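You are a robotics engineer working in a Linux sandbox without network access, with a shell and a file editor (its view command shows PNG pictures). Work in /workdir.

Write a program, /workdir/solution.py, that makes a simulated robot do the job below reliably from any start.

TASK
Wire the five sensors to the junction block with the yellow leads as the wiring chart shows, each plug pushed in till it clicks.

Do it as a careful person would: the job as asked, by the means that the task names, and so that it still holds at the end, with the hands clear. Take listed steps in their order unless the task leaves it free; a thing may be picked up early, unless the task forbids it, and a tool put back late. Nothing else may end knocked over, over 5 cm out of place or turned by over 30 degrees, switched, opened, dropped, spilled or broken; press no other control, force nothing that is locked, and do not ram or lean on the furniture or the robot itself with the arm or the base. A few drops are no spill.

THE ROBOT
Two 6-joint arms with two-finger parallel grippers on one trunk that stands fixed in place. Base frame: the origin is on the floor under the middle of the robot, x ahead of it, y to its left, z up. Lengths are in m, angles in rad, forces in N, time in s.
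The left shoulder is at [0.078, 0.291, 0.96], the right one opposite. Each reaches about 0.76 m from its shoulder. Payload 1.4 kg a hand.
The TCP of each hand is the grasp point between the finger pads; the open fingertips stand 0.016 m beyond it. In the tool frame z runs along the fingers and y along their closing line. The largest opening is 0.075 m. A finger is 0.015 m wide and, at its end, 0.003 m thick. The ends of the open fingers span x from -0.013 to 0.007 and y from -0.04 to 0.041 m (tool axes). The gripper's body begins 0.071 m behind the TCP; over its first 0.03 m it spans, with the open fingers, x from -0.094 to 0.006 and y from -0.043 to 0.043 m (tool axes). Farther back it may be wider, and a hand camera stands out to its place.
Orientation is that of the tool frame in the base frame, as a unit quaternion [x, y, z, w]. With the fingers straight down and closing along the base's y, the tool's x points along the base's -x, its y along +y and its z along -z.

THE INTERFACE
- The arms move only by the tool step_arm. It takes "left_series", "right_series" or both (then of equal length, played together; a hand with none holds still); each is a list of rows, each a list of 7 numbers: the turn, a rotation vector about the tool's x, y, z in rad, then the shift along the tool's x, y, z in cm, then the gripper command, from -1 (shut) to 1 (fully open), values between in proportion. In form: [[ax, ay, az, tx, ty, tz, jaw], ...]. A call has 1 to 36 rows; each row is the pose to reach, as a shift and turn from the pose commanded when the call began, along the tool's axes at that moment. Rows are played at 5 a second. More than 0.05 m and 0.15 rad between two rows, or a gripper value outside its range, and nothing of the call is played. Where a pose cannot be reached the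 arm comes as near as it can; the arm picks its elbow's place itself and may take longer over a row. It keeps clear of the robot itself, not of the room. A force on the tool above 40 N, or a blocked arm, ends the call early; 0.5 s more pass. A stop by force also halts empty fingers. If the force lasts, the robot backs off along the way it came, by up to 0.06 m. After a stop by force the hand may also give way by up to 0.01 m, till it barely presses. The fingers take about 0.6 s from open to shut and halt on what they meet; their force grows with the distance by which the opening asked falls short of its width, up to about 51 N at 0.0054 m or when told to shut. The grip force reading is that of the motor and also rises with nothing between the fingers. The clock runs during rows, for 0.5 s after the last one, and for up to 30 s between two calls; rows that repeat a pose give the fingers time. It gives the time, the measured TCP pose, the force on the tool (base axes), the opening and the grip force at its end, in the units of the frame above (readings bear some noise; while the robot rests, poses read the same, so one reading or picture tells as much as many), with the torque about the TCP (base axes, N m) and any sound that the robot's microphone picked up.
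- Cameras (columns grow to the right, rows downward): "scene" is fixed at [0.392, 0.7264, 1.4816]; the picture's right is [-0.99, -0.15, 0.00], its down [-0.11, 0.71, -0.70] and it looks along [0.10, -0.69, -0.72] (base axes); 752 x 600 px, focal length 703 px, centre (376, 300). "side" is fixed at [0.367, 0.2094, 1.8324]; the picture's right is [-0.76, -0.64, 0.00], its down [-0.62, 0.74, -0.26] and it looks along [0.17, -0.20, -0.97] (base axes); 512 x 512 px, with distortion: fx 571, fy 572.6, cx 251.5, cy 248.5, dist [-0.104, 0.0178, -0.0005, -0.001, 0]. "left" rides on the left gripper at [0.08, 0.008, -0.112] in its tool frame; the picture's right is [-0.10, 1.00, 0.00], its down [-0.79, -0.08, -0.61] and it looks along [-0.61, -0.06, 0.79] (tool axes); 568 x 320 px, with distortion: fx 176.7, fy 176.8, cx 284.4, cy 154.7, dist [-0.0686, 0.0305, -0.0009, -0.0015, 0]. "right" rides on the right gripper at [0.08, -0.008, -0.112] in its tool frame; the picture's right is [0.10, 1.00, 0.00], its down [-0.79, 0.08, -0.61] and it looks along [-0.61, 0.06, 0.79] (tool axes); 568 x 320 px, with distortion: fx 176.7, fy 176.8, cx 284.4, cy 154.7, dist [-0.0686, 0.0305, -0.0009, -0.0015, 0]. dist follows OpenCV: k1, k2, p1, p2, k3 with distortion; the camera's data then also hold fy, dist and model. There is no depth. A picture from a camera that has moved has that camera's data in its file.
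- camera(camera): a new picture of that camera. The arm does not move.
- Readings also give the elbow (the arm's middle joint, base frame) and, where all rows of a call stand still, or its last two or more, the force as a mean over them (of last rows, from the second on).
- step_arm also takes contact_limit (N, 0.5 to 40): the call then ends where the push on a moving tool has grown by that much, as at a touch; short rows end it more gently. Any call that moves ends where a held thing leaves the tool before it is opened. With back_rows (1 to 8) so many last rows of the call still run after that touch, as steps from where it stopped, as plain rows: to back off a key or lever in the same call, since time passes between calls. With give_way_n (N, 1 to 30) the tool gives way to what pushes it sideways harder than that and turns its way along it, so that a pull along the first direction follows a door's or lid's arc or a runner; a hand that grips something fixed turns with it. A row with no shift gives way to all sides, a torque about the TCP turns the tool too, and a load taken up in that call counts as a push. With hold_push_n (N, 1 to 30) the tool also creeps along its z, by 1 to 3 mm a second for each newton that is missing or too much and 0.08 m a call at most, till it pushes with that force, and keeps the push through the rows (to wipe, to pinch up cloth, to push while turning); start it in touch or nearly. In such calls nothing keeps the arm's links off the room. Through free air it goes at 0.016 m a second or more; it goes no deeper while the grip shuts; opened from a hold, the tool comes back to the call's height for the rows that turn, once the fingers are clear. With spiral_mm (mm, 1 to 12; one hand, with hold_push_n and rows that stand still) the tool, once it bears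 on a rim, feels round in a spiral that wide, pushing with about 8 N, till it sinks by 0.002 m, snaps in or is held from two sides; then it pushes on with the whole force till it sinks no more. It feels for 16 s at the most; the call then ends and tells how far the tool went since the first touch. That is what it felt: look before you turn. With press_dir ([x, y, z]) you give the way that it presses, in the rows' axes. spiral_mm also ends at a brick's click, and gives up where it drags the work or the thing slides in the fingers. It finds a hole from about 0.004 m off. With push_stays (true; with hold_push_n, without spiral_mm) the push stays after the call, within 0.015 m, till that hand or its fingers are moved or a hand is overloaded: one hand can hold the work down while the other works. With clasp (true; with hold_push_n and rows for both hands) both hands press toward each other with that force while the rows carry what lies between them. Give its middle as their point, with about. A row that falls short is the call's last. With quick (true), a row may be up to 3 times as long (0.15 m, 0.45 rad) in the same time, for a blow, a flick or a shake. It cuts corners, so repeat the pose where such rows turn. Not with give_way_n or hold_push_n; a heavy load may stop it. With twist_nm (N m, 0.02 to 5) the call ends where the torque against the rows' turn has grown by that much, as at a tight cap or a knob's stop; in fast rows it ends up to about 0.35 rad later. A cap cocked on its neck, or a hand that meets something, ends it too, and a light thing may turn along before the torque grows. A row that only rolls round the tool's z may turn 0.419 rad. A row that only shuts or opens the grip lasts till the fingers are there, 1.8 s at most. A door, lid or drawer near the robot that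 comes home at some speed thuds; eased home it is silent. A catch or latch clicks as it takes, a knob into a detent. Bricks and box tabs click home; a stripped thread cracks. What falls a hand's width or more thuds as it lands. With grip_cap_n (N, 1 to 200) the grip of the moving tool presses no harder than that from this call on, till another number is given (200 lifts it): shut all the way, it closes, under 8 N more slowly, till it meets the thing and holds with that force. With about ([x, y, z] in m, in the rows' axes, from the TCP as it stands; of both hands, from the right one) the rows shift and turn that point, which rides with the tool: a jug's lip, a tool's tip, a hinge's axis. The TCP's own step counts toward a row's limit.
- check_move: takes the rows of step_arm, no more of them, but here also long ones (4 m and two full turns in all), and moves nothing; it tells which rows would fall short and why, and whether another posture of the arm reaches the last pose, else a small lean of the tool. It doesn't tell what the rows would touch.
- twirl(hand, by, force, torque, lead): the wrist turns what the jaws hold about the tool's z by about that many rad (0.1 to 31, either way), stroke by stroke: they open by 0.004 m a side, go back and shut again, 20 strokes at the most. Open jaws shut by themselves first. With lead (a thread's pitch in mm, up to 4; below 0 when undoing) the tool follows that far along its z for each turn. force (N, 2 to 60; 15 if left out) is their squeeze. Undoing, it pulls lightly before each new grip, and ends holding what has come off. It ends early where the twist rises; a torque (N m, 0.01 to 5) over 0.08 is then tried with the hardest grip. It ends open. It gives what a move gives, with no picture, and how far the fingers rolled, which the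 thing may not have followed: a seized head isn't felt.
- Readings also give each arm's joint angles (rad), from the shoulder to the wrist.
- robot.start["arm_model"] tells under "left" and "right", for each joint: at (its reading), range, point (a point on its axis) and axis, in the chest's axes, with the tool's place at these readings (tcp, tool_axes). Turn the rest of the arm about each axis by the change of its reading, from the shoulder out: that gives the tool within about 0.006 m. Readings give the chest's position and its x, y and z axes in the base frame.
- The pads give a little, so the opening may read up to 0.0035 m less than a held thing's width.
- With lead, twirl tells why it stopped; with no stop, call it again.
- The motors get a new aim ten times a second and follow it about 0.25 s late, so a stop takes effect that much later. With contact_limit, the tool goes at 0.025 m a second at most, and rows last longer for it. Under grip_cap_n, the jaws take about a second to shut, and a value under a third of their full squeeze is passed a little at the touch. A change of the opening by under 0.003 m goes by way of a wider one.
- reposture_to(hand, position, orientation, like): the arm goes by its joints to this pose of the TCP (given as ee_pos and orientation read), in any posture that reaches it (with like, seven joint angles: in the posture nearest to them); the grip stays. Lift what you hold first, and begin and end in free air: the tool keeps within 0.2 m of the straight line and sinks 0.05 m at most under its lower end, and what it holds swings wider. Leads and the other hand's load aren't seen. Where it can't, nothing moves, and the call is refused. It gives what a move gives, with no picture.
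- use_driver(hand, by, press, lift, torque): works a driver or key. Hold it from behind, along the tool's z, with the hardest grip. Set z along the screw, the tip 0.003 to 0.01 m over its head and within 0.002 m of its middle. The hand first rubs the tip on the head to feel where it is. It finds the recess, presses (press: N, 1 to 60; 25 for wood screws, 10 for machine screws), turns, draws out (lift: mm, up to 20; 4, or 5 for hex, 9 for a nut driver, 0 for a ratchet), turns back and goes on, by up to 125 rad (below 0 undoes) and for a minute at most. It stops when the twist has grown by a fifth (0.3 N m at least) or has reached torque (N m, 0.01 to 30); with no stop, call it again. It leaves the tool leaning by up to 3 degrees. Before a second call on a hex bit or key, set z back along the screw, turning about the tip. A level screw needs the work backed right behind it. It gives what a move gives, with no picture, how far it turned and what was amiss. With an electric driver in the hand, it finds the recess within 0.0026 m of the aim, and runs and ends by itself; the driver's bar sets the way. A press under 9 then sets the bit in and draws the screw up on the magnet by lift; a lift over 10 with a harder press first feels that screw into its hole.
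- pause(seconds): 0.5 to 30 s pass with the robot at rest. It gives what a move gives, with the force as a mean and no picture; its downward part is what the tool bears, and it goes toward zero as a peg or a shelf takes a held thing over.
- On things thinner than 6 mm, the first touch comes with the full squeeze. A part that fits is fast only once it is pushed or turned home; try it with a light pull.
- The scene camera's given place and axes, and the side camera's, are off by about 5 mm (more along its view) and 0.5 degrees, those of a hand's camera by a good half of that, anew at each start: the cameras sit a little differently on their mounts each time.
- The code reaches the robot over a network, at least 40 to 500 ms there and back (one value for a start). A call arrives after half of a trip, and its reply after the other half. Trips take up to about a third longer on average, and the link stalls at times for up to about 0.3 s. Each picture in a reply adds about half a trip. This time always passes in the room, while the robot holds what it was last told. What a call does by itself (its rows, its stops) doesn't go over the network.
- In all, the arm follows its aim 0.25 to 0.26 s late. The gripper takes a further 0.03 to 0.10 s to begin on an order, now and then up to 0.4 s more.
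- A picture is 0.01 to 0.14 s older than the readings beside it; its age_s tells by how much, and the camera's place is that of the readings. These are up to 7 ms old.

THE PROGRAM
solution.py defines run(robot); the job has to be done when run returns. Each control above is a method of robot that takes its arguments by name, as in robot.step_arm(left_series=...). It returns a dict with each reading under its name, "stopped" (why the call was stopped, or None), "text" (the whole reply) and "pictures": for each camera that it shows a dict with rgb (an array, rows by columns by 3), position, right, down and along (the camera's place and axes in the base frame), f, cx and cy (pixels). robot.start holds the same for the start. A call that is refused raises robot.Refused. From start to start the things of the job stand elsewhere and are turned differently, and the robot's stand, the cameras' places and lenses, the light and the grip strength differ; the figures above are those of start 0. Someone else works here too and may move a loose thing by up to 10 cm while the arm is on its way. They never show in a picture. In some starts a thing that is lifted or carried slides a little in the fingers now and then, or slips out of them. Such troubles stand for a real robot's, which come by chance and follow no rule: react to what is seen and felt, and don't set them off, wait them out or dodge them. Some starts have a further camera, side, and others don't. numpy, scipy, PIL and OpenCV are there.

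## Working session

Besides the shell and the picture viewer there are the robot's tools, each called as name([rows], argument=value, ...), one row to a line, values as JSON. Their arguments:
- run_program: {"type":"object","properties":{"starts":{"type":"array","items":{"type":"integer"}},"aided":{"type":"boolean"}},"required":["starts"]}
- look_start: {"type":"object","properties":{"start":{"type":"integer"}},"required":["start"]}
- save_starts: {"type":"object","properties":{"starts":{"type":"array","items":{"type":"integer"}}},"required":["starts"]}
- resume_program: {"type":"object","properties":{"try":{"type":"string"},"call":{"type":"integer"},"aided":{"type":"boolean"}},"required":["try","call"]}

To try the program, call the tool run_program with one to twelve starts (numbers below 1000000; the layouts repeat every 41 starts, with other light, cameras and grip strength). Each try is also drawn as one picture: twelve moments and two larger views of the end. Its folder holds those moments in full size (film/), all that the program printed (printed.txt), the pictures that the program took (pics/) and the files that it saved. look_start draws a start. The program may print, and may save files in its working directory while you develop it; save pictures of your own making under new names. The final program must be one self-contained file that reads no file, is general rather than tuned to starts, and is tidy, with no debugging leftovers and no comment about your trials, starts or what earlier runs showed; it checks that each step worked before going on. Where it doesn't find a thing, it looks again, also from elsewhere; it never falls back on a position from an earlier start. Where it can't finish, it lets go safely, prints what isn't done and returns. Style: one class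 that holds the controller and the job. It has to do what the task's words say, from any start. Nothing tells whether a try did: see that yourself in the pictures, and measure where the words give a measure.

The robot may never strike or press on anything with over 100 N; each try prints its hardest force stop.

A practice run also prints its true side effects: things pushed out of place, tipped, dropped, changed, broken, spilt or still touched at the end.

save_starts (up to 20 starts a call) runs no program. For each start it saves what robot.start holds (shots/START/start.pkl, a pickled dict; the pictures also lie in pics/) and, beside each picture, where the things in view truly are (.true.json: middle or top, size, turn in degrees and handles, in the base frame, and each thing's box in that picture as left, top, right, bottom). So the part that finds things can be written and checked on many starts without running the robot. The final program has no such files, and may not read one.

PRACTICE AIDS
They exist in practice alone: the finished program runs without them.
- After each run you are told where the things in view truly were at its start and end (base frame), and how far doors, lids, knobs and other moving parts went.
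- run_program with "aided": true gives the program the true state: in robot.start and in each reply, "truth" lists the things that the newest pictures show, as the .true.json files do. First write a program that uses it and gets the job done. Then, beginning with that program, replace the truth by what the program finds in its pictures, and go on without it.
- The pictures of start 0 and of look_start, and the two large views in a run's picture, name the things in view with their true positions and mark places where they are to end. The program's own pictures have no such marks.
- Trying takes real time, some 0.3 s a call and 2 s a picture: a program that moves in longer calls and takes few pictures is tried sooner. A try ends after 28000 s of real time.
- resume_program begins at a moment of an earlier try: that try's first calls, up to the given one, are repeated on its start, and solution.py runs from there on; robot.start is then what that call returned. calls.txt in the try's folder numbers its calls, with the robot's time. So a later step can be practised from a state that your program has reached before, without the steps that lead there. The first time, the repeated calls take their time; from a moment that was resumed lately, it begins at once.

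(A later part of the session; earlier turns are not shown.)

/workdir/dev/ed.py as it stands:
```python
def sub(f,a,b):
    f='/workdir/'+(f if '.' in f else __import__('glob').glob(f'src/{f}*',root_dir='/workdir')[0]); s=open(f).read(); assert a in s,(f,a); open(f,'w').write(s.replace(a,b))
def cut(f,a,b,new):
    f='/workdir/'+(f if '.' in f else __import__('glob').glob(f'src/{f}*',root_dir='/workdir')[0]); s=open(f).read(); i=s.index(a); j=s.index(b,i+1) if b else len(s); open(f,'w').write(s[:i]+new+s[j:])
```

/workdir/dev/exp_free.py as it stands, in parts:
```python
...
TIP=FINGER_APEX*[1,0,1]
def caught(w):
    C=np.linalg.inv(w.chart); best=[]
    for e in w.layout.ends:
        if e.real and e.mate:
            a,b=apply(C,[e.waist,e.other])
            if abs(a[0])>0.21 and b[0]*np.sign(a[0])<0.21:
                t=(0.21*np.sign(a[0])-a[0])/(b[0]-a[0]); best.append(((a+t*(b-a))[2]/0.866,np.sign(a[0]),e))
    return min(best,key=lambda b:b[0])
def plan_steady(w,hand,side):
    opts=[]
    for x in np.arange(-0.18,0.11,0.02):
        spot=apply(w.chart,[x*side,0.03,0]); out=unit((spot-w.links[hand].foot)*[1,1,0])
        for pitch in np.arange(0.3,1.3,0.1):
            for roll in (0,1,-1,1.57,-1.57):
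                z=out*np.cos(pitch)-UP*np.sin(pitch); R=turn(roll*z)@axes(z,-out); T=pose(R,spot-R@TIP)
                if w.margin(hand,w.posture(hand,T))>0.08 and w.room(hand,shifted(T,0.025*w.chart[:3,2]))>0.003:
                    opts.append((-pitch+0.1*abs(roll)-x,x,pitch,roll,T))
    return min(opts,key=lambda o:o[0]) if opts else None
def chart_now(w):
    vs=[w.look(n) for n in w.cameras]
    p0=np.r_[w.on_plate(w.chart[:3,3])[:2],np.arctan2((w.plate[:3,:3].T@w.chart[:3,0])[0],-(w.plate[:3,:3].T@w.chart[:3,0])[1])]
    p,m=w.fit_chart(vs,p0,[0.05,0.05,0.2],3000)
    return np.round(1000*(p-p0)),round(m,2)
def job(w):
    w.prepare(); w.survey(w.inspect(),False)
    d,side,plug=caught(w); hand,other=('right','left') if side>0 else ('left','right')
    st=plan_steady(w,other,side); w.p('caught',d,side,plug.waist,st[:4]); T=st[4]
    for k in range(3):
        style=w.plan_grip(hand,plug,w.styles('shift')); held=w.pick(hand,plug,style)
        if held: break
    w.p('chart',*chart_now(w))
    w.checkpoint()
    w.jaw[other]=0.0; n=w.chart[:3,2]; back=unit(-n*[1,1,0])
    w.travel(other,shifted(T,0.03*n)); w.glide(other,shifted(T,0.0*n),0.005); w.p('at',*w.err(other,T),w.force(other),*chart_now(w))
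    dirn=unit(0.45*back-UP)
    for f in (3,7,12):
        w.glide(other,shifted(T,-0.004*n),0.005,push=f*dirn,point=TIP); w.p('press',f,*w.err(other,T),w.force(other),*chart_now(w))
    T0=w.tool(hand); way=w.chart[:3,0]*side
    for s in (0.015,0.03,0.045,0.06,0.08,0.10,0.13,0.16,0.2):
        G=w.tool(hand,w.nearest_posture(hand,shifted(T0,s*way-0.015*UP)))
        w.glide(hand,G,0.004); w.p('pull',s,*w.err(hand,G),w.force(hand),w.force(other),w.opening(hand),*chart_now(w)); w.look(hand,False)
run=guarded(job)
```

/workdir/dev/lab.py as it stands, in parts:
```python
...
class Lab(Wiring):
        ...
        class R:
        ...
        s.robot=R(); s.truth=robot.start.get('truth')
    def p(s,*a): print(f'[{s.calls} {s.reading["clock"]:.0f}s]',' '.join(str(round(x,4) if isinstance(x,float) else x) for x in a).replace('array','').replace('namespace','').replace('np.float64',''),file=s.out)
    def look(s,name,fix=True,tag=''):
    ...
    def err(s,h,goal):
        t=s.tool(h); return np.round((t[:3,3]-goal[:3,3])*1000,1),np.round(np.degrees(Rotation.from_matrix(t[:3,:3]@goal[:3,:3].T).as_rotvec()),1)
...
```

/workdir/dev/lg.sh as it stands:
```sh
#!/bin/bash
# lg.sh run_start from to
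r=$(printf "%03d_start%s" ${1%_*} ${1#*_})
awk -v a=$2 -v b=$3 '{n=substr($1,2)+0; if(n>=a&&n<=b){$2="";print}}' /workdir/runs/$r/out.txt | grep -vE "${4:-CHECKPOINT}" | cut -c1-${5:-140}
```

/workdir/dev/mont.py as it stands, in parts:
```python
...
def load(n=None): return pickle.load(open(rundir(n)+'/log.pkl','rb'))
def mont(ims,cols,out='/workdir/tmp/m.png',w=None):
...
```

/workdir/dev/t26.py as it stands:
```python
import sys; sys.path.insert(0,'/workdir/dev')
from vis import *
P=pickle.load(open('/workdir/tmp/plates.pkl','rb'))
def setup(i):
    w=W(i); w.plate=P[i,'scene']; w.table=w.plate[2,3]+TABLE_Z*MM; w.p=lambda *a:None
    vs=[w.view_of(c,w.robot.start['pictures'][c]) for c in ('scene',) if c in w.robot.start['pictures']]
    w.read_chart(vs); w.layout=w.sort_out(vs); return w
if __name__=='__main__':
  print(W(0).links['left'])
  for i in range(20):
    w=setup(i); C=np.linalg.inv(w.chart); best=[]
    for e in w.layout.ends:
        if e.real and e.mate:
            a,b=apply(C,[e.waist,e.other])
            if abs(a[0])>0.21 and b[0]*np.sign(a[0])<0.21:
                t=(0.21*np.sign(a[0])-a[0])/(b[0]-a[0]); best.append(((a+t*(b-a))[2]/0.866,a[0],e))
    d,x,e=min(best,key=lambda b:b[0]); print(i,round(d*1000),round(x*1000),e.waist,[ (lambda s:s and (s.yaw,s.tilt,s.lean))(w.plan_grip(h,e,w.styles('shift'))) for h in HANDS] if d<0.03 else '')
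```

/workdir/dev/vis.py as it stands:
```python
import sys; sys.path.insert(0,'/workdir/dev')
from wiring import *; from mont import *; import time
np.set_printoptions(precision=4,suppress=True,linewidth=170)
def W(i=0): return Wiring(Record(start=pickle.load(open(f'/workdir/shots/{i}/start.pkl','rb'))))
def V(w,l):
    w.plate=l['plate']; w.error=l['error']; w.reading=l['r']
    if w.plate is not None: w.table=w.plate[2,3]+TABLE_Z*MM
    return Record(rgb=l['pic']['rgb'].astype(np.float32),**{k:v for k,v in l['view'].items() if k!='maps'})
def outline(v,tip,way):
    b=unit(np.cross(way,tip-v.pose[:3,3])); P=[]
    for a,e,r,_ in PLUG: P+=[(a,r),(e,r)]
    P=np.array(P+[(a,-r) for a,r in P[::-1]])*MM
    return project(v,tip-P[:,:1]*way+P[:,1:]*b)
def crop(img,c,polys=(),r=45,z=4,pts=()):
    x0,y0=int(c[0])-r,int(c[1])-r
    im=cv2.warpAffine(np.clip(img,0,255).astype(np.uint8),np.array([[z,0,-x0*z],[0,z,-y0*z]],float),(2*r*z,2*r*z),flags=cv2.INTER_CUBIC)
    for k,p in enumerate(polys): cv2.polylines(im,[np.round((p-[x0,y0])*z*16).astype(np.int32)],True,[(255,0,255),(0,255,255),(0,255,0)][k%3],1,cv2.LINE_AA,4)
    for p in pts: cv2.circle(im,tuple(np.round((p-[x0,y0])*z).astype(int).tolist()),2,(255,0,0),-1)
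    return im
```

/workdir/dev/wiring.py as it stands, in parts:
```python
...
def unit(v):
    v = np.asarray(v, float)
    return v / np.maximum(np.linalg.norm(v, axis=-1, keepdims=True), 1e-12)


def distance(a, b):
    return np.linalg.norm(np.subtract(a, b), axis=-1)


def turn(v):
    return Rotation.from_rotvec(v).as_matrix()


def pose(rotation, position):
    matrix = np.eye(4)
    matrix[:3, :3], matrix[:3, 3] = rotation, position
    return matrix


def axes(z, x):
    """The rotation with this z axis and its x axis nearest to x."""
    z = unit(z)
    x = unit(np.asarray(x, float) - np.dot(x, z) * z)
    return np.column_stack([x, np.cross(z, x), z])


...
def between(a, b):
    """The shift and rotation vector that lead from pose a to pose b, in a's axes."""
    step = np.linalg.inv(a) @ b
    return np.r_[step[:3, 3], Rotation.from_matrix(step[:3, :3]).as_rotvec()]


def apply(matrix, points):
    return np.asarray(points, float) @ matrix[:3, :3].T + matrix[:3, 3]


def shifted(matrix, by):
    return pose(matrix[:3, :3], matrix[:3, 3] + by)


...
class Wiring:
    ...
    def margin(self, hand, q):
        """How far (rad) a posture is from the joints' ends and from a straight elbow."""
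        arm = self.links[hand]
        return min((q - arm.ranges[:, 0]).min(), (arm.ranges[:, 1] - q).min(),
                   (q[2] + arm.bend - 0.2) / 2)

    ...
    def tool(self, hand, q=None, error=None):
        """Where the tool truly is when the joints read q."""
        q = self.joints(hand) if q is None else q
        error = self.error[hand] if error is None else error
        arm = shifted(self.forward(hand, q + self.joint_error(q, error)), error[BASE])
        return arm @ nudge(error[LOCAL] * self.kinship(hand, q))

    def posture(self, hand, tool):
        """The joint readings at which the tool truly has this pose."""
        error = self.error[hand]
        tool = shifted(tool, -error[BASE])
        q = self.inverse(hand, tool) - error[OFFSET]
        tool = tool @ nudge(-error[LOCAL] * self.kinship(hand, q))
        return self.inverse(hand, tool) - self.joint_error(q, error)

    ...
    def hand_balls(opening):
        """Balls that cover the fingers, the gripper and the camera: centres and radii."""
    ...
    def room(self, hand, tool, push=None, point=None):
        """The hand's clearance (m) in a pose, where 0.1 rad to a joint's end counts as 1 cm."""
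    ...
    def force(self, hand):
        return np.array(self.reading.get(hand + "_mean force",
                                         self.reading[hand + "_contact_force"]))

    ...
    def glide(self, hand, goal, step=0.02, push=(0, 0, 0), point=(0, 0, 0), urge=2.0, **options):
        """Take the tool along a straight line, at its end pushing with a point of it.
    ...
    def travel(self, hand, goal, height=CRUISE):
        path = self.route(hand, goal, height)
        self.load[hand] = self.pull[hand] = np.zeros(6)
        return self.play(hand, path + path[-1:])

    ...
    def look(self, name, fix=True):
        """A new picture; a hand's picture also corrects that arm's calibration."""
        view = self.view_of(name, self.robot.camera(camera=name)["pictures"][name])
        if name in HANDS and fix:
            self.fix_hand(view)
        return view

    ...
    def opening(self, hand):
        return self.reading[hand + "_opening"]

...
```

```bash
cd /workdir; for s in 19 15 4; do dev/lg.sh 29_$s 20 200 "CHECKPOINT|look|fit|landed|gentle|calib" 150; done; python - <<'E'
import sys; sys.path.insert(0,'/workdir/dev')
from vis import *
ims=[]
for r in ('29_19','29_15','29_4'):
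    L=[l for l in load(r) if l['cam']=='scene']
    for k in (-10,-7,-1): ims.append(lab(L[k]['pic']['rgb'],r+' '+L[k]['tag']))
mont(ims,3,w=620)
E
```

```text
[22  chart [ 0.27 0.0204 -0.038 ] 0.6102 [6.8823 8.9776] [4 3 2 1 0] [2 4 0 3 1]
[24  survey 2 sure 3s
[24  caught -0.0263 -1.0 [0.6431 0.3406 0.7543] ((-1.0400000000000003), (-0.06000000000000005), (1.1000000000000003), 0)
[32  high [ 2.6 -0.2 6. ] [ 0.1 -0.8 -0.1]
[37  shut 0.0131 42.4 [ 3.6 -0.9 4.9] [ 0.1 -0.9 -0.3]
[40  chart [-0. -2. 4.] 0.71
[44  at [-4.1 -0.3 9.6] [-0.3 0.1 -0.1] [-6.9 -2.5 2.3] [ 3. -2. 10.] 0.54
[47  press 3 [ 7.2 -0. 2.1] [ 0.6 -0.4 0.3] [-7.9 -1.9 6.1] [16. -2. 41.] 0.55
[50  press 7 [ 5.2 -0.8 -1.6] [ 0.4 -0.3 -0. ] [1.9 2.1 4.5] [17. -2. 42.] 0.56
[53  press 12 [ 1.8 -2.9 -9.4] [-0.5 0.6 -0.5] [-0.9 2. 9. ] [17. -3. 43.] 0.56
[56  pull 0.015 [-1.7 -8.3 -4.1] [-0.9 0.7 -0.5] [ 6.4 -1.5 0.2] [-3.5 0.2 7.9] 0.0131 [17. -2. 44.] 0.57
[60  pull 0.03 [-2. -6.5 -3.7] [-1.1 0.7 -0.9] [-0.9 -1.8 0.6] [-1.5 0.1 4.4] 0.0131 [25. 13. 32.] 0.58
[64  pull 0.045 [-3.7 -4.9 -6.4] [-0.7 0.7 -0.5] [ 0.7 -1.8 0.7] [-1.4 0.5 6. ] 0.0128 [26. 30. 20.] 0.57
[68  pull 0.06 [-1.1 -5.5 -4.8] [-0.4 0.3 -0.5] [ 3.4 -2.1 -1.3] [-2.3 0. 6.2] 0.0128 [27. 44. 12.] 0.55
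[72  pull 0.08 [-0.8 -8.5 -3.5] [-1.8 0.6 -0.7] [-3.4 -2.4 -0.6] [-2.9 0.7 6.4] 0.0128 [29. 59. 5.] 0.54
[76  pull 0.1 [-0.8 -6.7 -2.7] [-1. 0.5 -0.5] [7.2 0.1 0.2] [-2.3 -0.3 6.6] 0.0128 [46. 74. 81.] 0.49
[80  pull 0.13 [ 0.5 -6.2 -1.3] [-0.7 0.2 -0.4] [ 0.5 -1.2 0.3] [-1.9 0.2 7.5] 0.0128 [ 41. 64. 152.] 0.31
[84  pull 0.16 [ 1.5 -6.9 -1.3] [-1.6 0.1 -0.8] [-1.2 -1.4 0.8] [-2.7 0.8 7. ] 0.0128 [ 60. -62. 30.] 0.21
[88  pull 0.2 [ 0.3 -4.6 -4.2] [-0.4 -0.3 -0.5] [-1.6 -2. -0.5] [-2.1 0. 6.6] 0.0128 [ 49. -69. 117.] 0.21
[22  chart [ 0.3131 -0.137 0.1485] 0.5424 [4.9011 6.3716] [4 3 2 1 0] [2 4 0 3 1]
[24  survey 2 sure 2s
[24  caught -0.0 -1.0 [0.737 0.2044 0.7319] ((-0.6830000000000002), (0.0399999999999999), (0.8000000000000003), 1.57)
[33  high [ 4.1 -1.1 10. ] [-0.3 -1.4 0.1]
[38  shut 0.0122 36.2 [ 5.9 -3.9 6.8] [-0. -2. -0.8]
[41  chart [ 1. 3. -1.] 0.76
[45  at [ 1.3 -0.3 5.9] [ 0.1 -0.5 -0.1] [-7.4 -2.6 2.9] [ 7. 5. -11.] 0.75
[48  press 3 [7. 0.7 4.2] [ 0.2 -1.1 -0.2] [-1.6 -1.4 5.3] [13. 6. -6.] 0.73
[51  press 7 [ 3.6 0.6 -5.1] [ 0. -0.1 -0. ] [-9.5 -3.3 10.8] [14. 6. -7.] 0.74
[54  press 12 [ -9.3 -6.2 -24.7] [-1.6 3.9 -0.5] [ 1.3 -0.5 8.7] [14. 6. -6.] 0.75
[57  pull 0.015 [-2.7 -7.1 -0.6] [-0.5 0.4 -0.5] [ 6.8 -1.8 -2.2] [ 2. -0.2 7. ] 0.0122 [14. 6. -6.] 0.75
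[61  pull 0.03 [ 0.1 -6. -0.5] [-0.6 -0.1 -1.2] [ 6.8 -1.4 -1.7] [ 3.3 -0.2 7.4] 0.0122 [ 17. 20. -41.] 0.77
[65  pull 0.045 [-1.3 -3.9 -1.1] [-0.2 0.1 -0.6] [ 2.1 -1.6 -1.2] [1.7 0.5 8.1] 0.0122 [ 17. 35. -66.] 0.77
[69  pull 0.06 [-0.2 -5.9 1.2] [-0.7 -0.1 -1. ] [ 5.5 -1.8 -1.8] [1.9 0.3 7.7] 0.0122 [ 16. 49. -86.] 0.78
[73  pull 0.08 [-2. -7.4 -0.7] [-1.1 0.4 -0.9] [ 1.2 -2.4 -1.2] [ 1. -0.1 6.9] 0.0122 [ 14. 64. -95.] 0.75
[77  pull 0.1 [-2. -5.3 1.3] [-0.8 0.3 -0.9] [ 0.6 -0.5 -1.1] [2.2 1.3 6.9] 0.0122 [ -45. 43. -197.] 0.46
[81  pull 0.13 [-0. -5.9 0.8] [-0.8 0. -0.9] [-4.2 -2.1 1.4] [2.2 0.4 7.5] 0.0122 [ -47. 68. -214.] 0.43
[85  pull 0.16 [ 0.3 -8.7 1.4] [-1.1 0.1 -1.4] [ 3.1 -1.8 -0.1] [ 1.6 -0.5 7.6] 0.0122 [-58. 20. -37.] 0.23
[89  pull 0.2 [-1. -7.5 -0.4] [-1.2 0.4 -1. ] [-5.4 -3.3 0.6] [0.6 0.3 8. ] 0.0122 [-40. 48. 59.] 0.22
[22  chart [ 0.2821 0.1338 -0.0197] 0.5158 [4.5225 8.038 ] [4 3 2 1 0] [2 4 0 3 1]
[23  survey 1 sure 1s
[23  caught 0.0038 1.0 [ 0.6983 -0.0891 0.7483] ((-0.903), (0.05999999999999989), (1.0000000000000002), 1.57)
[29  high [2.2 0.9 3.8] [ 0.3 -0.6 -0. ]
[34  shut 0.0086 0.1 [3. 2.6 2.8] [ 0.4 -0.8 0.2]
[47  high [4.1 1.3 4.5] [ 0.3 -1. -0. ]
[52  shut 0.0114 43.2 [3.9 1.6 2.3] [ 0.2 -0.9 -0. ]
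[54  chart [ 3. 3. -8.] 0.78
[56  >> step_arm stopped in row 4 (right hand): the held thing left the tool; the commanded pose is now the measured one
[59  at [0.9 0.1 8.1] [-0. -0.5 0.3] [-3.4 0.7 1.5] [8. 1. 7.] 0.77
[61  press 3 [ 4.9 -2. 2.7] [-0.1 -0.4 -0.2] [-6.6 0.3 4.3] [12. 1. 18.] 0.78
[63  press 7 [ 2.2 -1.6 -11.8] [-0.1 0.4 -0.4] [-2.4 -1.2 6.7] [17. -0. 30.] 0.79
[65  press 12 [ -5.7 2.5 -22.4] [0.2 2.6 0.1] [ 2.2 -2.2 5. ] [18. 0. 29.] 0.79
[67  pull 0.015 [-3. 5.5 -4.4] [1. 0.7 1.1] [5. 0.5 0.3] [-0.4 -1.2 4.8] 0.007 [18. 0. 29.] 0.79
[70  pull 0.03 [ 1.5 0.2 -3.6] [ 0.3 -0.4 -0. ] [ 5.8 2.1 -1.4] [-2.8 -1.2 5.9] 0.007 [18. 0. 29.] 0.79
[73  pull 0.045 [-1.4 2.6 -4.2] [ 0.5 -0.3 0.9] [ 0.4 0. -0.8] [-1.4 -0.5 5.5] 0.007 [17. -0. 28.] 0.79
[76  pull 0.06 [-1.1 3.1 -3.9] [0.5 0. 0.9] [ 4. 1.9 -1.1] [-1.6 -1.2 6. ] 0.007 [18. 0. 29.] 0.79
[79  pull 0.08 [-1.8 3.7 -4.2] [0.6 0.3 0.8] [ 5.4 -0.2 -2.2] [-2. -0.6 6.4] 0.007 [18. 0. 29.] 0.79
[82  pull 0.1 [-3.1 4.7 -4.7] [1.3 0.4 1.2] [ 2. 1.2 -0.6] [-1.8 -0.3 5. ] 0.007 [18. 0. 29.] 0.79
[85  pull 0.13 [-3.5 -0.6 -4.8] [1. 0.8 0.7] [ 5.5 0.9 -2.1] [-0.7 -1.2 5.7] 0.007 [18. 0. 29.] 0.79
[88  pull 0.16 [3.2 1. 7.2] [-0.1 -0.7 0.5] [ 3.8 -0.8 0.1] [-1.8 -0.8 6.3] 0.007 [18. 0. 29.] 0.79
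[91  pull 0.2 [ 1. 1.6 -7. ] [ 0.3 -0.3 0.7] [-3. 0.9 1.3] [-1.9 -0.3 5.8] 0.007 [18. 0. 29.] 0.79
```

View /workdir/tmp/m.png

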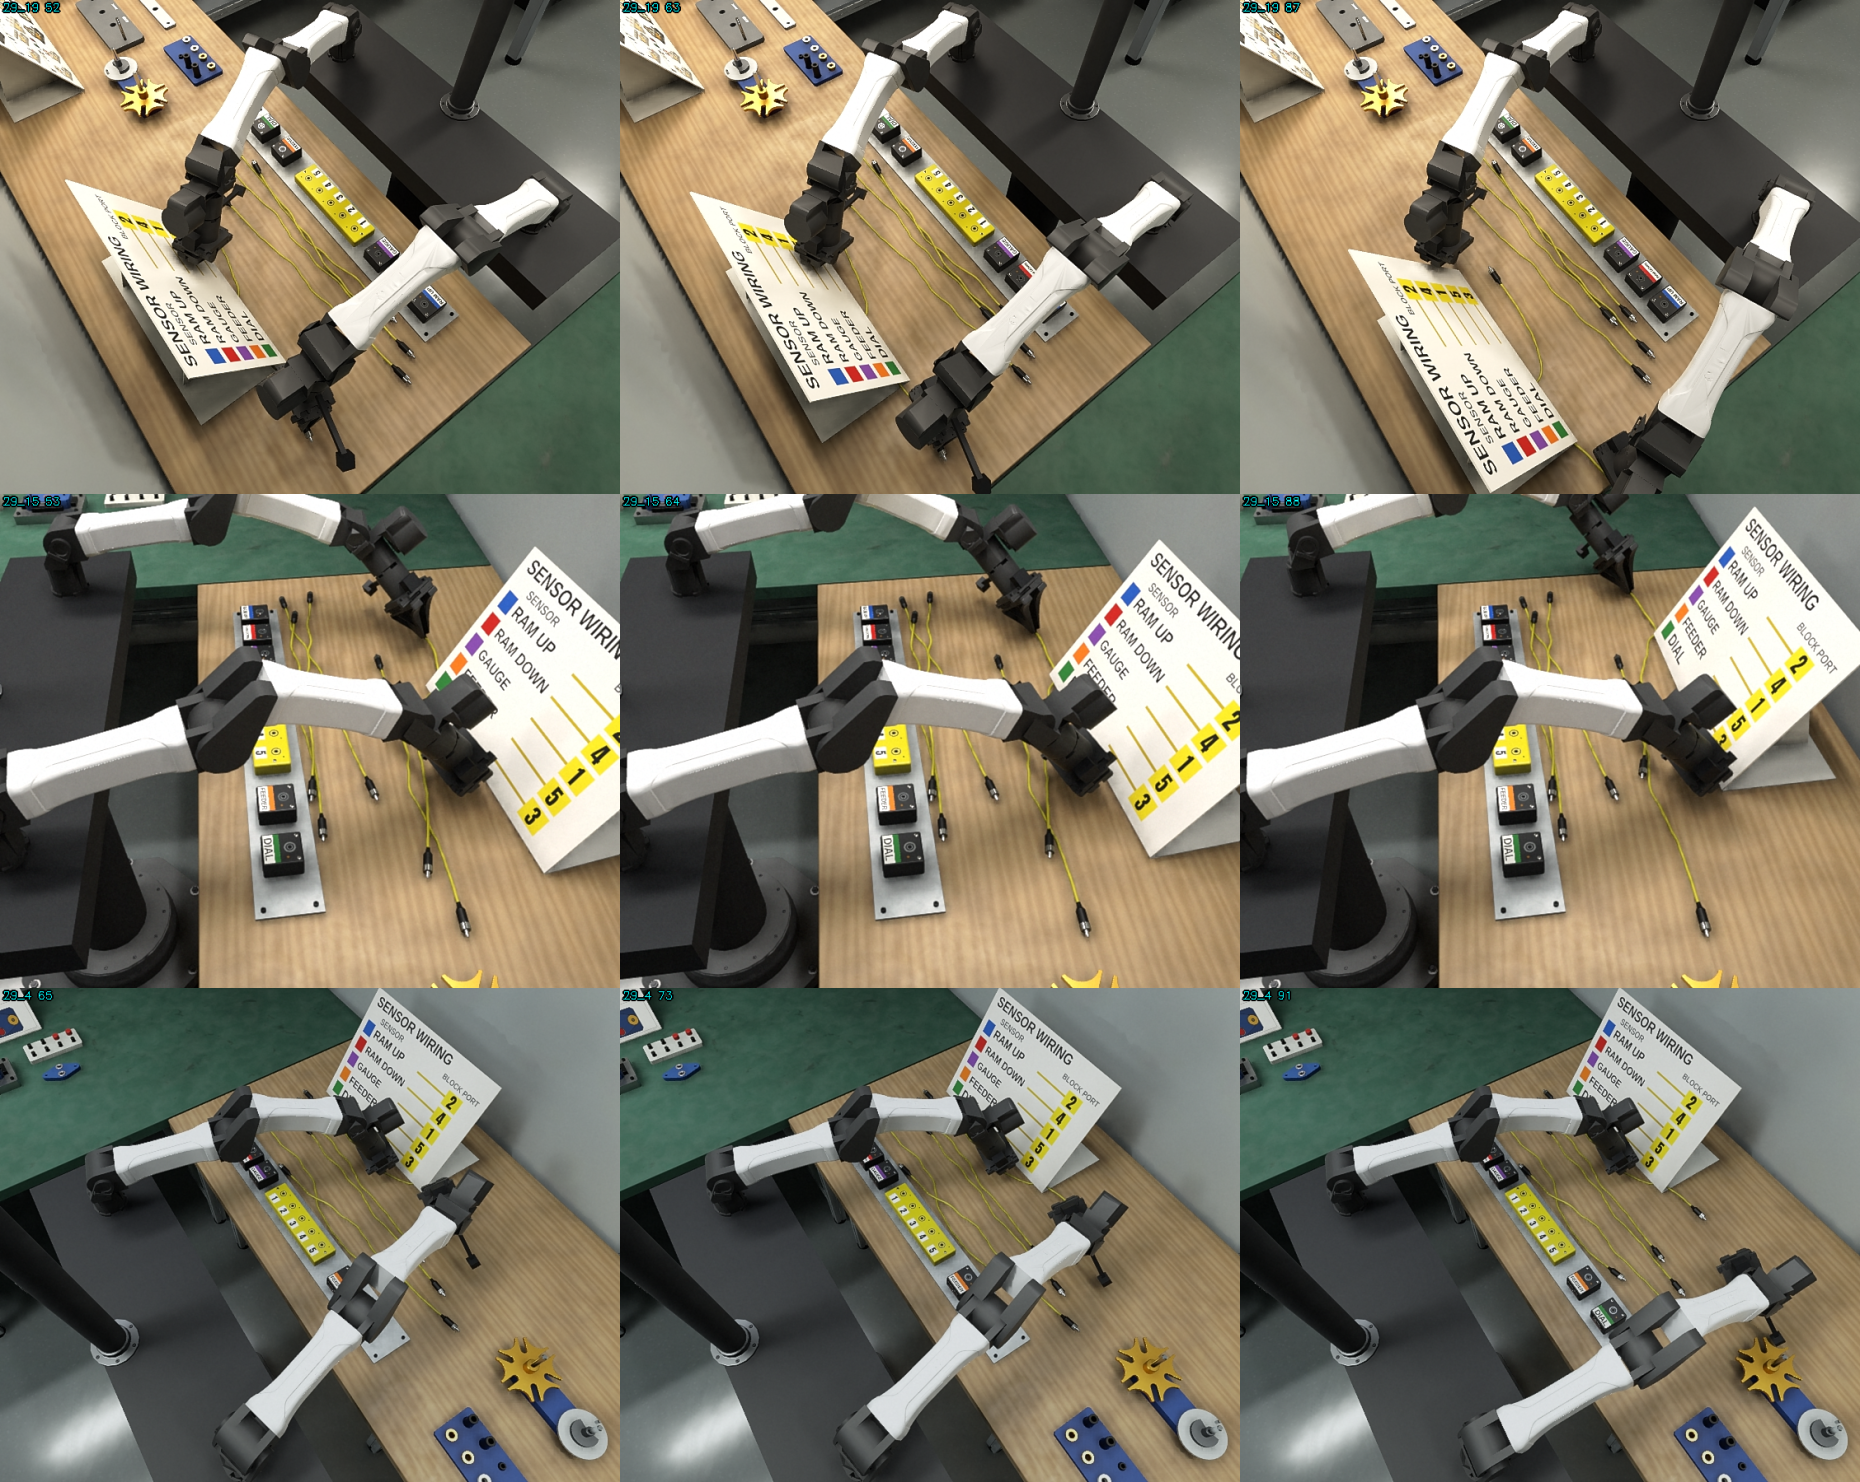

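```bash
cd /workdir && python - <<'E'
import sys; sys.path.insert(0,'dev')
from ed import *
cut('dev/exp_free.py','def plan_steady','def chart_now','''def plan_steady(w,hand,side):
    opts=[]
    for pull in (0,0.02,0.04,0.06):
        spot=apply(w.chart,[0.185*side,0.02,0])+pull*unit(w.chart[:3,2]*[1,1,0]); out=unit((spot-w.links[hand].foot)*[1,1,0])
        for pitch in np.arange(0.2,1.3,0.1):
            for roll in (0,1,-1,1.57,-1.57):
              for yaw in (0,0.25,-0.25):
                o=turn(yaw*UP)@out
                z=o*np.cos(pitch)-UP*np.sin(pitch); R=turn(roll*z)@axes(z,-o); T=pose(R,spot-R@TIP)
                if w.margin(hand,w.posture(hand,T))>0.05 and w.room(hand,shifted(T,0.025*w.chart[:3,2]))>0.003:
                    opts.append((abs(pitch-0.7)+0.1*abs(roll)+20*pull+abs(yaw),pull,pitch,(roll,yaw),T))
    return min(opts,key=lambda o:o[0]) if opts else None
''')
cut('dev/exp_free.py','    w.travel(other,shifted','run=guarded','''    w.travel(other,shifted(T,0.04*n)); w.glide(other,shifted(T,0.008*n),0.005); w.p('at',*w.err(other,T),w.force(other),*chart_now(w))
    way=unit(0.45*w.chart[:3,0]*side-back); corner=apply(w.chart,[0.21*side,0,0]); L=distance(corner,plug.waist)
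    for s in (-0.01,0.01,0.025,0.04,0.055,0.07,0.085,0.10,0.13,0.16,0.2):
        place=Record(waist=corner+(L+s)*way,way=way); place.waist[2]=w.table+0.03+0.2*s
        sty=[Record(**{**vars(style),'yaw':style.yaw*0+y,'lean':l,'tilt':t}) for y in(0,0.4,-0.4,0.8,-0.8) for l in (0,0.4,-0.4,0.7,-0.7) for t in (0,-0.4,-0.8)]
        def P(sy):
            hd=turn(sy.yaw*UP)@way; R=turn(sy.lean*hd)@axes(hd*np.sin(sy.tilt)-UP*np.cos(sy.tilt),hd); return pose(R,place.waist-R@held.pinch)
        c,r=w.hand_balls(AJAR); ob=apply(w.tool(other),c)
        def clr(G): return (distance(apply(G,c)[:,None],ob)-r-r[:,None]).min()
        G=min((P(x) for x in sty),key=lambda G:200*max(0.005-w.room(hand,G),0)+30*max(0.04-clr(G),0)+np.linalg.norm(between(w.tool(hand),G)[3:])-1.5*unit(G[:3,0]*[1,1,0])@way)
        w.glide(hand,G,0.005); w.p('pull',s,round(clr(G),3),*w.err(hand,G),w.force(hand),w.force(other),w.opening(hand),*chart_now(w)); w.look(hand,False)
''')
sub('dev/exp_free.py','[0.05,0.05,0.2],3000','[0.1,0.1,0.4],12000')
E
cat > /tmp/t.py <<'E'
import sys; sys.path.insert(0,'/workdir/dev')
from t26 import setup; from exp_free import *
for i in (4,15,19):
    w=setup(i); d,side,plug=caught(w); st=plan_steady(w,'left' if side>0 else 'right',side); print(i,st and st[:4])
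E
python /tmp/t.py | sed 's/np.float64//g'; cp dev/exp_free.py solution.py
```

```text
4 ((0.09999999999999987), 0, (0.6000000000000001), (0, 0))
15 ((0.2999999999999998), 0, (0.5000000000000001), (1, 0))
19 ((0.2569999999999999), 0, (0.6000000000000001), (-1.57, 0))
```

```bash
cd /workdir; ls runs | tail -5; diff dev/exp_free.py solution.py && echo same
```

```text
028_start4
028_start8
029_start15
029_start19
029_start4
same
```

run_program(starts=[19,15,4])

```text
start 19: the program ran to its end; ended at 162 s after 90 calls; force stops 0; side effects: sw lead5 a is still touched; picture: runs/030_start19/film.png
truly, at the start (base frame, m): sensor lead middle [0.392, -0.011, 0.745]; sensor plug middle [0.375, 0.264, 0.747], turned -177.0 degrees; sensor plug middle [0.393, -0.288, 0.747], turned -3.0 degrees; sensor lead middle [0.401, 0.063, 0.745]; sensor plug middle [0.396, 0.34, 0.747], turned -175.0 degrees; sensor plug middle [0.383, -0.213, 0.747], turned -13.0 degrees; sensor lead middle [0.466, 0.097, 0.743]; sensor plug middle [0.436, 0.372, 0.747], turned 7.0 degrees; sensor plug middle [0.496, -0.179, 0.747], turned 7.0 degrees; sensor lead middle [0.424, -0.032, 0.743]; sensor plug middle [0.41, 0.245, 0.747], turned 6.0 degrees; sensor plug middle [0.438, -0.309, 0.747], turned 4.0 degrees; sensor lead middle [0.594, 0.073, 0.744]; sensor plug middle [0.642, 0.346, 0.747], turned -12.0 degrees; sensor plug middle [0.547, -0.2, 0.747], turned 171.0 degrees; wiring chart middle [0.678, 0.006, 0.873], turned -92.0 degrees
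truly, at the end (base frame, m): sensor lead middle [0.392, -0.011, 0.745]; sensor plug middle [0.375, 0.264, 0.747], turned -177.0 degrees; sensor plug middle [0.393, -0.288, 0.747], turned -3.0 degrees; sensor lead middle [0.401, 0.063, 0.745]; sensor plug middle [0.396, 0.34, 0.747], turned -175.0 degrees; sensor plug middle [0.383, -0.213, 0.747], turned -13.0 degrees; sensor lead middle [0.462, 0.096, 0.743]; sensor plug middle [0.436, 0.372, 0.747], turned 12.0 degrees; sensor plug middle [0.496, -0.179, 0.747], turned 11.0 degrees; sensor lead middle [0.424, -0.032, 0.743]; sensor plug middle [0.41, 0.245, 0.747], turned 8.0 degrees; sensor plug middle [0.438, -0.309, 0.747], turned 7.0 degrees; sensor lead middle [0.43, 0.16, 0.762]; sensor plug middle [0.286, 0.364, 0.8], turned -86.0 degrees; sensor plug middle [0.552, -0.086, 0.747], turned 23.0 degrees; wiring chart middle [0.732, 0.033, 0.873], turned -99.0 degrees

start 15: the program ran to its end; ended at 138 s after 89 calls; force stops 0; side effects: none; picture: runs/030_start15/film.png
truly, at the start (base frame, m): sensor lead middle [0.475, 0.039, 0.744]; sensor plug middle [0.49, 0.315, 0.747], turned -95.0 degrees; sensor plug middle [0.47, -0.237, 0.747], turned -1.0 degrees; sensor lead middle [0.515, 0.101, 0.743]; sensor plug middle [0.471, 0.375, 0.747], turned 9.0 degrees; sensor plug middle [0.559, -0.172, 0.747], turned 10.0 degrees; sensor lead middle [0.493, 0.113, 0.745]; sensor plug middle [0.532, 0.387, 0.747], turned -3.0 degrees; sensor plug middle [0.464, -0.161, 0.747], turned -96.0 degrees; sensor lead middle [0.632, -0.132, 0.743]; sensor plug middle [0.635, 0.144, 0.747], turned -5.0 degrees; sensor plug middle [0.633, -0.409, 0.747], turned -7.0 degrees; sensor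 lead middle [0.674, -0.059, 0.745]; sensor plug middle [0.731, 0.211, 0.747], turned -7.0 degrees; sensor plug middle [0.605, -0.327, 0.747], turned -108.0 degrees
truly, at the end (base frame, m): sensor lead middle [0.475, 0.04, 0.744]; sensor plug middle [0.49, 0.315, 0.747], turned -96.0 degrees; sensor plug middle [0.47, -0.237, 0.747], turned -1.0 degrees; sensor lead middle [0.515, 0.101, 0.743]; sensor plug middle [0.471, 0.375, 0.747], turned 15.0 degrees; sensor plug middle [0.559, -0.172, 0.747], turned 13.0 degrees; sensor lead middle [0.493, 0.113, 0.745]; sensor plug middle [0.532, 0.387, 0.747], turned 3.0 degrees; sensor plug middle [0.464, -0.161, 0.747], turned -97.0 degrees; sensor lead middle [0.627, -0.135, 0.743]; sensor plug middle [0.555, 0.119, 0.747], turned -142.0 degrees; sensor plug middle [0.633, -0.409, 0.747], turned 2.0 degrees; sensor lead middle [0.633, -0.027, 0.748]; sensor plug middle [0.519, 0.134, 0.751], turned -102.0 degrees; sensor plug middle [0.623, -0.288, 0.747], turned -10.0 degrees; wiring chart middle [0.832, -0.063, 0.873], turned -68.0 degrees

start 4: the program ran to its end; ended at 123 s after 59 calls; force stops 0; side effects: sw chart is still touched; picture: runs/030_start4/film.png
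truly, at the start (base frame, m): sensor lead middle [0.488, 0.157, 0.743]; sensor plug middle [0.494, 0.43, 0.747], turned 6.0 degrees; sensor plug middle [0.486, -0.115, 0.747], turned 19.0 degrees; sensor lead middle [0.51, -0.017, 0.744]; sensor plug middle [0.463, 0.255, 0.747], turned -82.0 degrees; sensor plug middle [0.547, -0.291, 0.747], turned 8.0 degrees; sensor lead middle [0.581, 0.063, 0.743]; sensor plug middle [0.584, 0.341, 0.747], turned 0.0 degrees; sensor plug middle [0.578, -0.214, 0.747], turned 0.0 degrees; sensor lead middle [0.609, 0.152, 0.743]; sensor plug middle [0.623, 0.429, 0.747], turned -2.0 degrees; sensor plug middle [0.594, -0.124, 0.747], turned -3.0 degrees; sensor lead middle [0.676, 0.181, 0.745]; sensor plug middle [0.649, 0.457, 0.747], turned 6.0 degrees; sensor plug middle [0.699, -0.093, 0.747], turned -179.0 degrees; foot bush middle [0.397, -0.458, 0.755], turned 180.0 degrees
truly, at the end (base frame, m): sensor lead middle [0.488, 0.157, 0.743]; sensor plug middle [0.494, 0.43, 0.747], turned 6.0 degrees; sensor plug middle [0.486, -0.115, 0.747], turned 19.0 degrees; sensor lead middle [0.51, -0.017, 0.744]; sensor plug middle [0.463, 0.255, 0.747], turned -82.0 degrees; sensor plug middle [0.547, -0.291, 0.747], turned 8.0 degrees; sensor lead middle [0.581, 0.063, 0.743]; sensor plug middle [0.584, 0.341, 0.747], turned 0.0 degrees; sensor plug middle [0.578, -0.214, 0.747], turned 0.0 degrees; sensor lead middle [0.609, 0.152, 0.743]; sensor plug middle [0.623, 0.429, 0.747], turned -2.0 degrees; sensor plug middle [0.594, -0.124, 0.747], turned -3.0 degrees; sensor lead middle [0.677, 0.179, 0.744]; sensor plug middle [0.655, 0.454, 0.747], turned 11.0 degrees; sensor plug middle [0.711, -0.092, 0.747], turned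 -100.0 degrees; wiring chart middle [0.793, 0.219, 0.873], turned -91.0 degrees
Traceback (most recent call last):
  File "/workdir/dev/lab.py", line 94, in run
    try: f(w)
         ~^^^
  File "solution.py", line 48, in job
    G=min((P(x) for x in sty),key=lambda G:200*max(0.005-w.room(hand,G),0)+30*max(0.04-clr(G),0)+np.linalg.norm(between(w.tool(hand),G)[3:])-1.5*unit(G[:3,0]*[1,1,0])@way)
  File "solution.py", line 48, in <genexpr>
    G=min((P(x) for x in sty),key=lambda G:200*max(0.005-w.room(hand,G),0)+30*max(0.04-clr(G),0)+np.linalg.norm(between(w.tool(hand),G)[3:])-1.5*unit(G[:3,0]*[1,1,0])@way)
           ~^^^
  File "solution.py", line 45, in P
    hd=turn(sy.yaw*UP)@way; R=turn(sy.lean*hd)@axes(hd*np.sin(sy.tilt)-UP*np.cos(sy.tilt),hd); return pose(R,place.waist-R@held.pinch)
                                                                                                                           ^^^^^^^^^^
AttributeError: 'NoneType' object has no attribute 'pinch'
```

```bash
cd /workdir; for s in 19 15 4; do dev/lg.sh 30_$s 24 200 "CHECKPOINT|look|fit|landed|gentle|calib" 150; done; python - <<'E'
import sys; sys.path.insert(0,'/workdir/dev')
from vis import *
ims=[]
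for r,c in (('30_19',(340,420)),('30_15',(500,250))):
    L=[l for l in load(r) if l['cam']=='scene']
    for k in (-12,-11,-9,-7,-5,-4,-2,-1): ims.append(lab(crop(L[k]['pic']['rgb'],c,r=115,z=2),r+' '+L[k]['tag']))
mont(ims,4,w=400)
E
```

```text
[24  survey 2 sure 3s
[24  caught -0.0284 -1.0 [0.6431 0.3406 0.7542] ((0.2569999999999999), 0, (0.6000000000000001), (-1.57, 0))
[33  high [-3.2 0.1 5.4] [0.1 0.9 0.1]
[38  shut 0.0128 56.1 [-0.2 1.3 5. ] [ 0.1 -0.3 0.3]
[41  chart [ 0. -1. -7.] 0.71
[46  at [-6. 0.9 6.9] [ 0.3 -0.5 -0.3] [-4. -4.7 2.6] [ 0. -1. -7.] 0.71
[49  pull -0.01 0.029 [11.1 -2.6 -3.1] [ 0.3 -2.8 -0.6] [ 6.2 0.5 -2.6] [-5.1 -4.2 3.3] 0.0128 [-1. 1. 12.] 0.71
[53  pull 0.01 0.041 [11.9 -0.3 -1.4] [ 0.7 -4.3 -0.3] [ 8.8 -0.4 -3. ] [-6.4 -3.2 3.7] 0.0128 [-3. 16. 58.] 0.71
[57  pull 0.025 0.039 [18.9 1.9 -3. ] [ 1.2 -5.6 -0.6] [ 7.8 -1.4 -4.1] [-7.7 -2.9 1.7] 0.0128 [-6. 23. 80.] 0.7
[61  pull 0.04 0.044 [17.4 3.1 -4.5] [ 1.3 -6. -0.6] [ 9.9 -0.7 -5.9] [-8.5 -2.2 4. ] 0.0128 [ -8. 36. 119.] 0.7
[65  pull 0.055 0.046 [-6.4 1.4 -3.2] [0.3 1.4 0.2] [ 2.5 1.4 -1.2] [-3. -3. 1.8] 0.0125 [ 56. 38. -128.] 0.73
[69  pull 0.07 0.092 [-2. -1.9 -0.1] [ 0. 0.9 -0.1] [ 2.7 1.6 -1.6] [-2.1 -3.1 1.8] 0.0125 [ 56. 38. -128.] 0.73
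[73  pull 0.085 0.105 [-0.5 0.5 -1.9] [-0. 0. -0.2] [ 2.8 0.9 -2.7] [-2.2 -3.6 0.5] 0.0125 [ 56. 38. -128.] 0.73
[77  pull 0.1 0.118 [0.1 0.3 1.9] [ 0.1 -0.1 0.2] [ 1.8 1. -1.9] [-2.1 -3.6 1.8] 0.0125 [ 56. 38. -128.] 0.73
[81  pull 0.13 0.145 [-0.6 0.8 -0.6] [ 0. -0.1 0.2] [ 2.2 1.5 -2.1] [-2.8 -3.1 1.7] 0.0125 [ 56. 38. -128.] 0.73
[85  pull 0.16 0.172 [-0.8 -1.1 0.1] [ 0. -0.2 -0.4] [ 0.9 0.1 -0.7] [-1.7 -2.6 1. ] 0.0125 [ 56. 38. -128.] 0.73
[89  pull 0.2 0.208 [ 0.5 -0.1 -1. ] [-0.3 0.1 -0. ] [ 2.3 2. -1. ] [-1.8 -2.5 0.3] 0.0125 [ 56. 38. -128.] 0.73
[24  survey 2 sure 3s
[24  caught -0.0 -1.0 [0.737 0.2044 0.7319] ((0.2569999999999999), 0, (0.6000000000000001), (1.57, 0))
[31  high [ 2.4 -0.4 10.1] [-0.7 -0.4 -0.3]
[36  shut 0.0118 35.3 [ 6.4 -3.5 8.9] [-0.3 -1.9 -0.2]
[39  chart [ 0. 3. -6.] 0.76
[43  at [-5.7 -0.4 8.3] [ 0.1 -0.7 -0.1] [-6.1 -1.7 1.6] [ 2. 4. -8.] 0.76
[47  pull -0.01 0.038 [12.1 3. 6.3] [ 1. -2.8 0.8] [ 6.9 -0.8 -1.5] [-6.2 -3.4 1.8] 0.0112 [ 2. 4. -10.] 0.76
[51  pull 0.01 0.037 [19.8 4.9 6.2] [ 0.8 -5.2 1.6] [ 6.8 -1.7 -3.8] [-8.1 -3.1 2.9] 0.0112 [-0. 13. 18.] 0.76
[55  pull 0.025 0.04 [21.4 5.2 2.7] [ 2. -5.6 1.8] [ 8.7 -1.8 -3.5] [-8.7 -2.4 4.2] 0.0112 [ 4. 24. 86.] 0.76
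[59  pull 0.04 0.041 [26.1 8. 2.1] [ 2.7 -6.5 2.4] [ 9.8 -2. -4.4] [-8.8 -2. 3.5] 0.0112 [ 9. 34. 150.] 0.75
[63  pull 0.055 0.044 [31.1 7.8 4. ] [ 2.8 -7.3 3. ] [11.7 -2.5 -3.8] [-9.7 -1.1 4.2] 0.0112 [ 14. 43. 208.] 0.74
[67  pull 0.07 0.049 [34.9 11.2 4.9] [ 3.5 -8.8 3. ] [11.2 -2.5 -4.5] [-8.9 0.1 3.8] 0.0109 [ 16. 52. 254.] 0.74
[69  >> step_arm heard: thud
[69  >> step_arm stopped in row 11 (left hand): the held thing left the tool; the commanded pose is now the measured one
[72  pull 0.085 0.049 [14. 7.5 -6.7] [ 0.2 -1.3 2.1] [0.2 0.1 0.4] [-0.2 -0.3 0.3] 0.0077 [ 17. 52. 227.] 0.73
[76  pull 0.1 0.064 [ 0.6 0.5 -3. ] [0.1 0. 0.2] [ 2.8 -0.4 -1.6] [-1. -0.1 0.2] 0.0077 [ 17. 51. 229.] 0.73
[80  pull 0.13 0.093 [ 0.3 -0.2 0.9] [0. 0.2 0.1] [ 2.6 -0.4 -1.4] [-0.4 -0.7 -0.2] 0.0077 [ 17. 52. 227.] 0.73
[84  pull 0.16 0.121 [0. 0.3 0.9] [-0.1 -0.2 0.1] [ 2.8 -0.7 -0.8] [-1.7 -0.3 -0.1] 0.0077 [ 17. 52. 227.] 0.73
[88  pull 0.2 0.156 [ 1.4 -0.3 0.5] [ 0.2 -0.4 -0.2] [ 2. 0.2 -1.3] [-1.5 -0.8 1. ] 0.0077 [ 17. 52. 227.] 0.73
[29  high [2.5 0.4 4. ] [ 0.3 -0.6 -0.2]
[34  shut 0.0078 0.9 [2.6 3.1 3.4] [ 0.3 -1. 0.3]
[44  high [1.6 1.2 4. ] [0.8 0.1 0.4]
[49  >> step_arm stopped in row 3 (right hand): the held thing left the tool; the commanded pose is now the measured one
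[50  shut 0.0073 0.0 [8.7 4.4 5.9] [ 1.2 -3. 0.7]
[56  chart [ 2. 3. -15.] 0.78
[59  at [-8.8 -1.1 2.8] [-0.1 -0.7 -0.2] [-6.8 1.9 2.2] [5. 3. 1.] 0.6
[59  Traceback (most recent call last):
```

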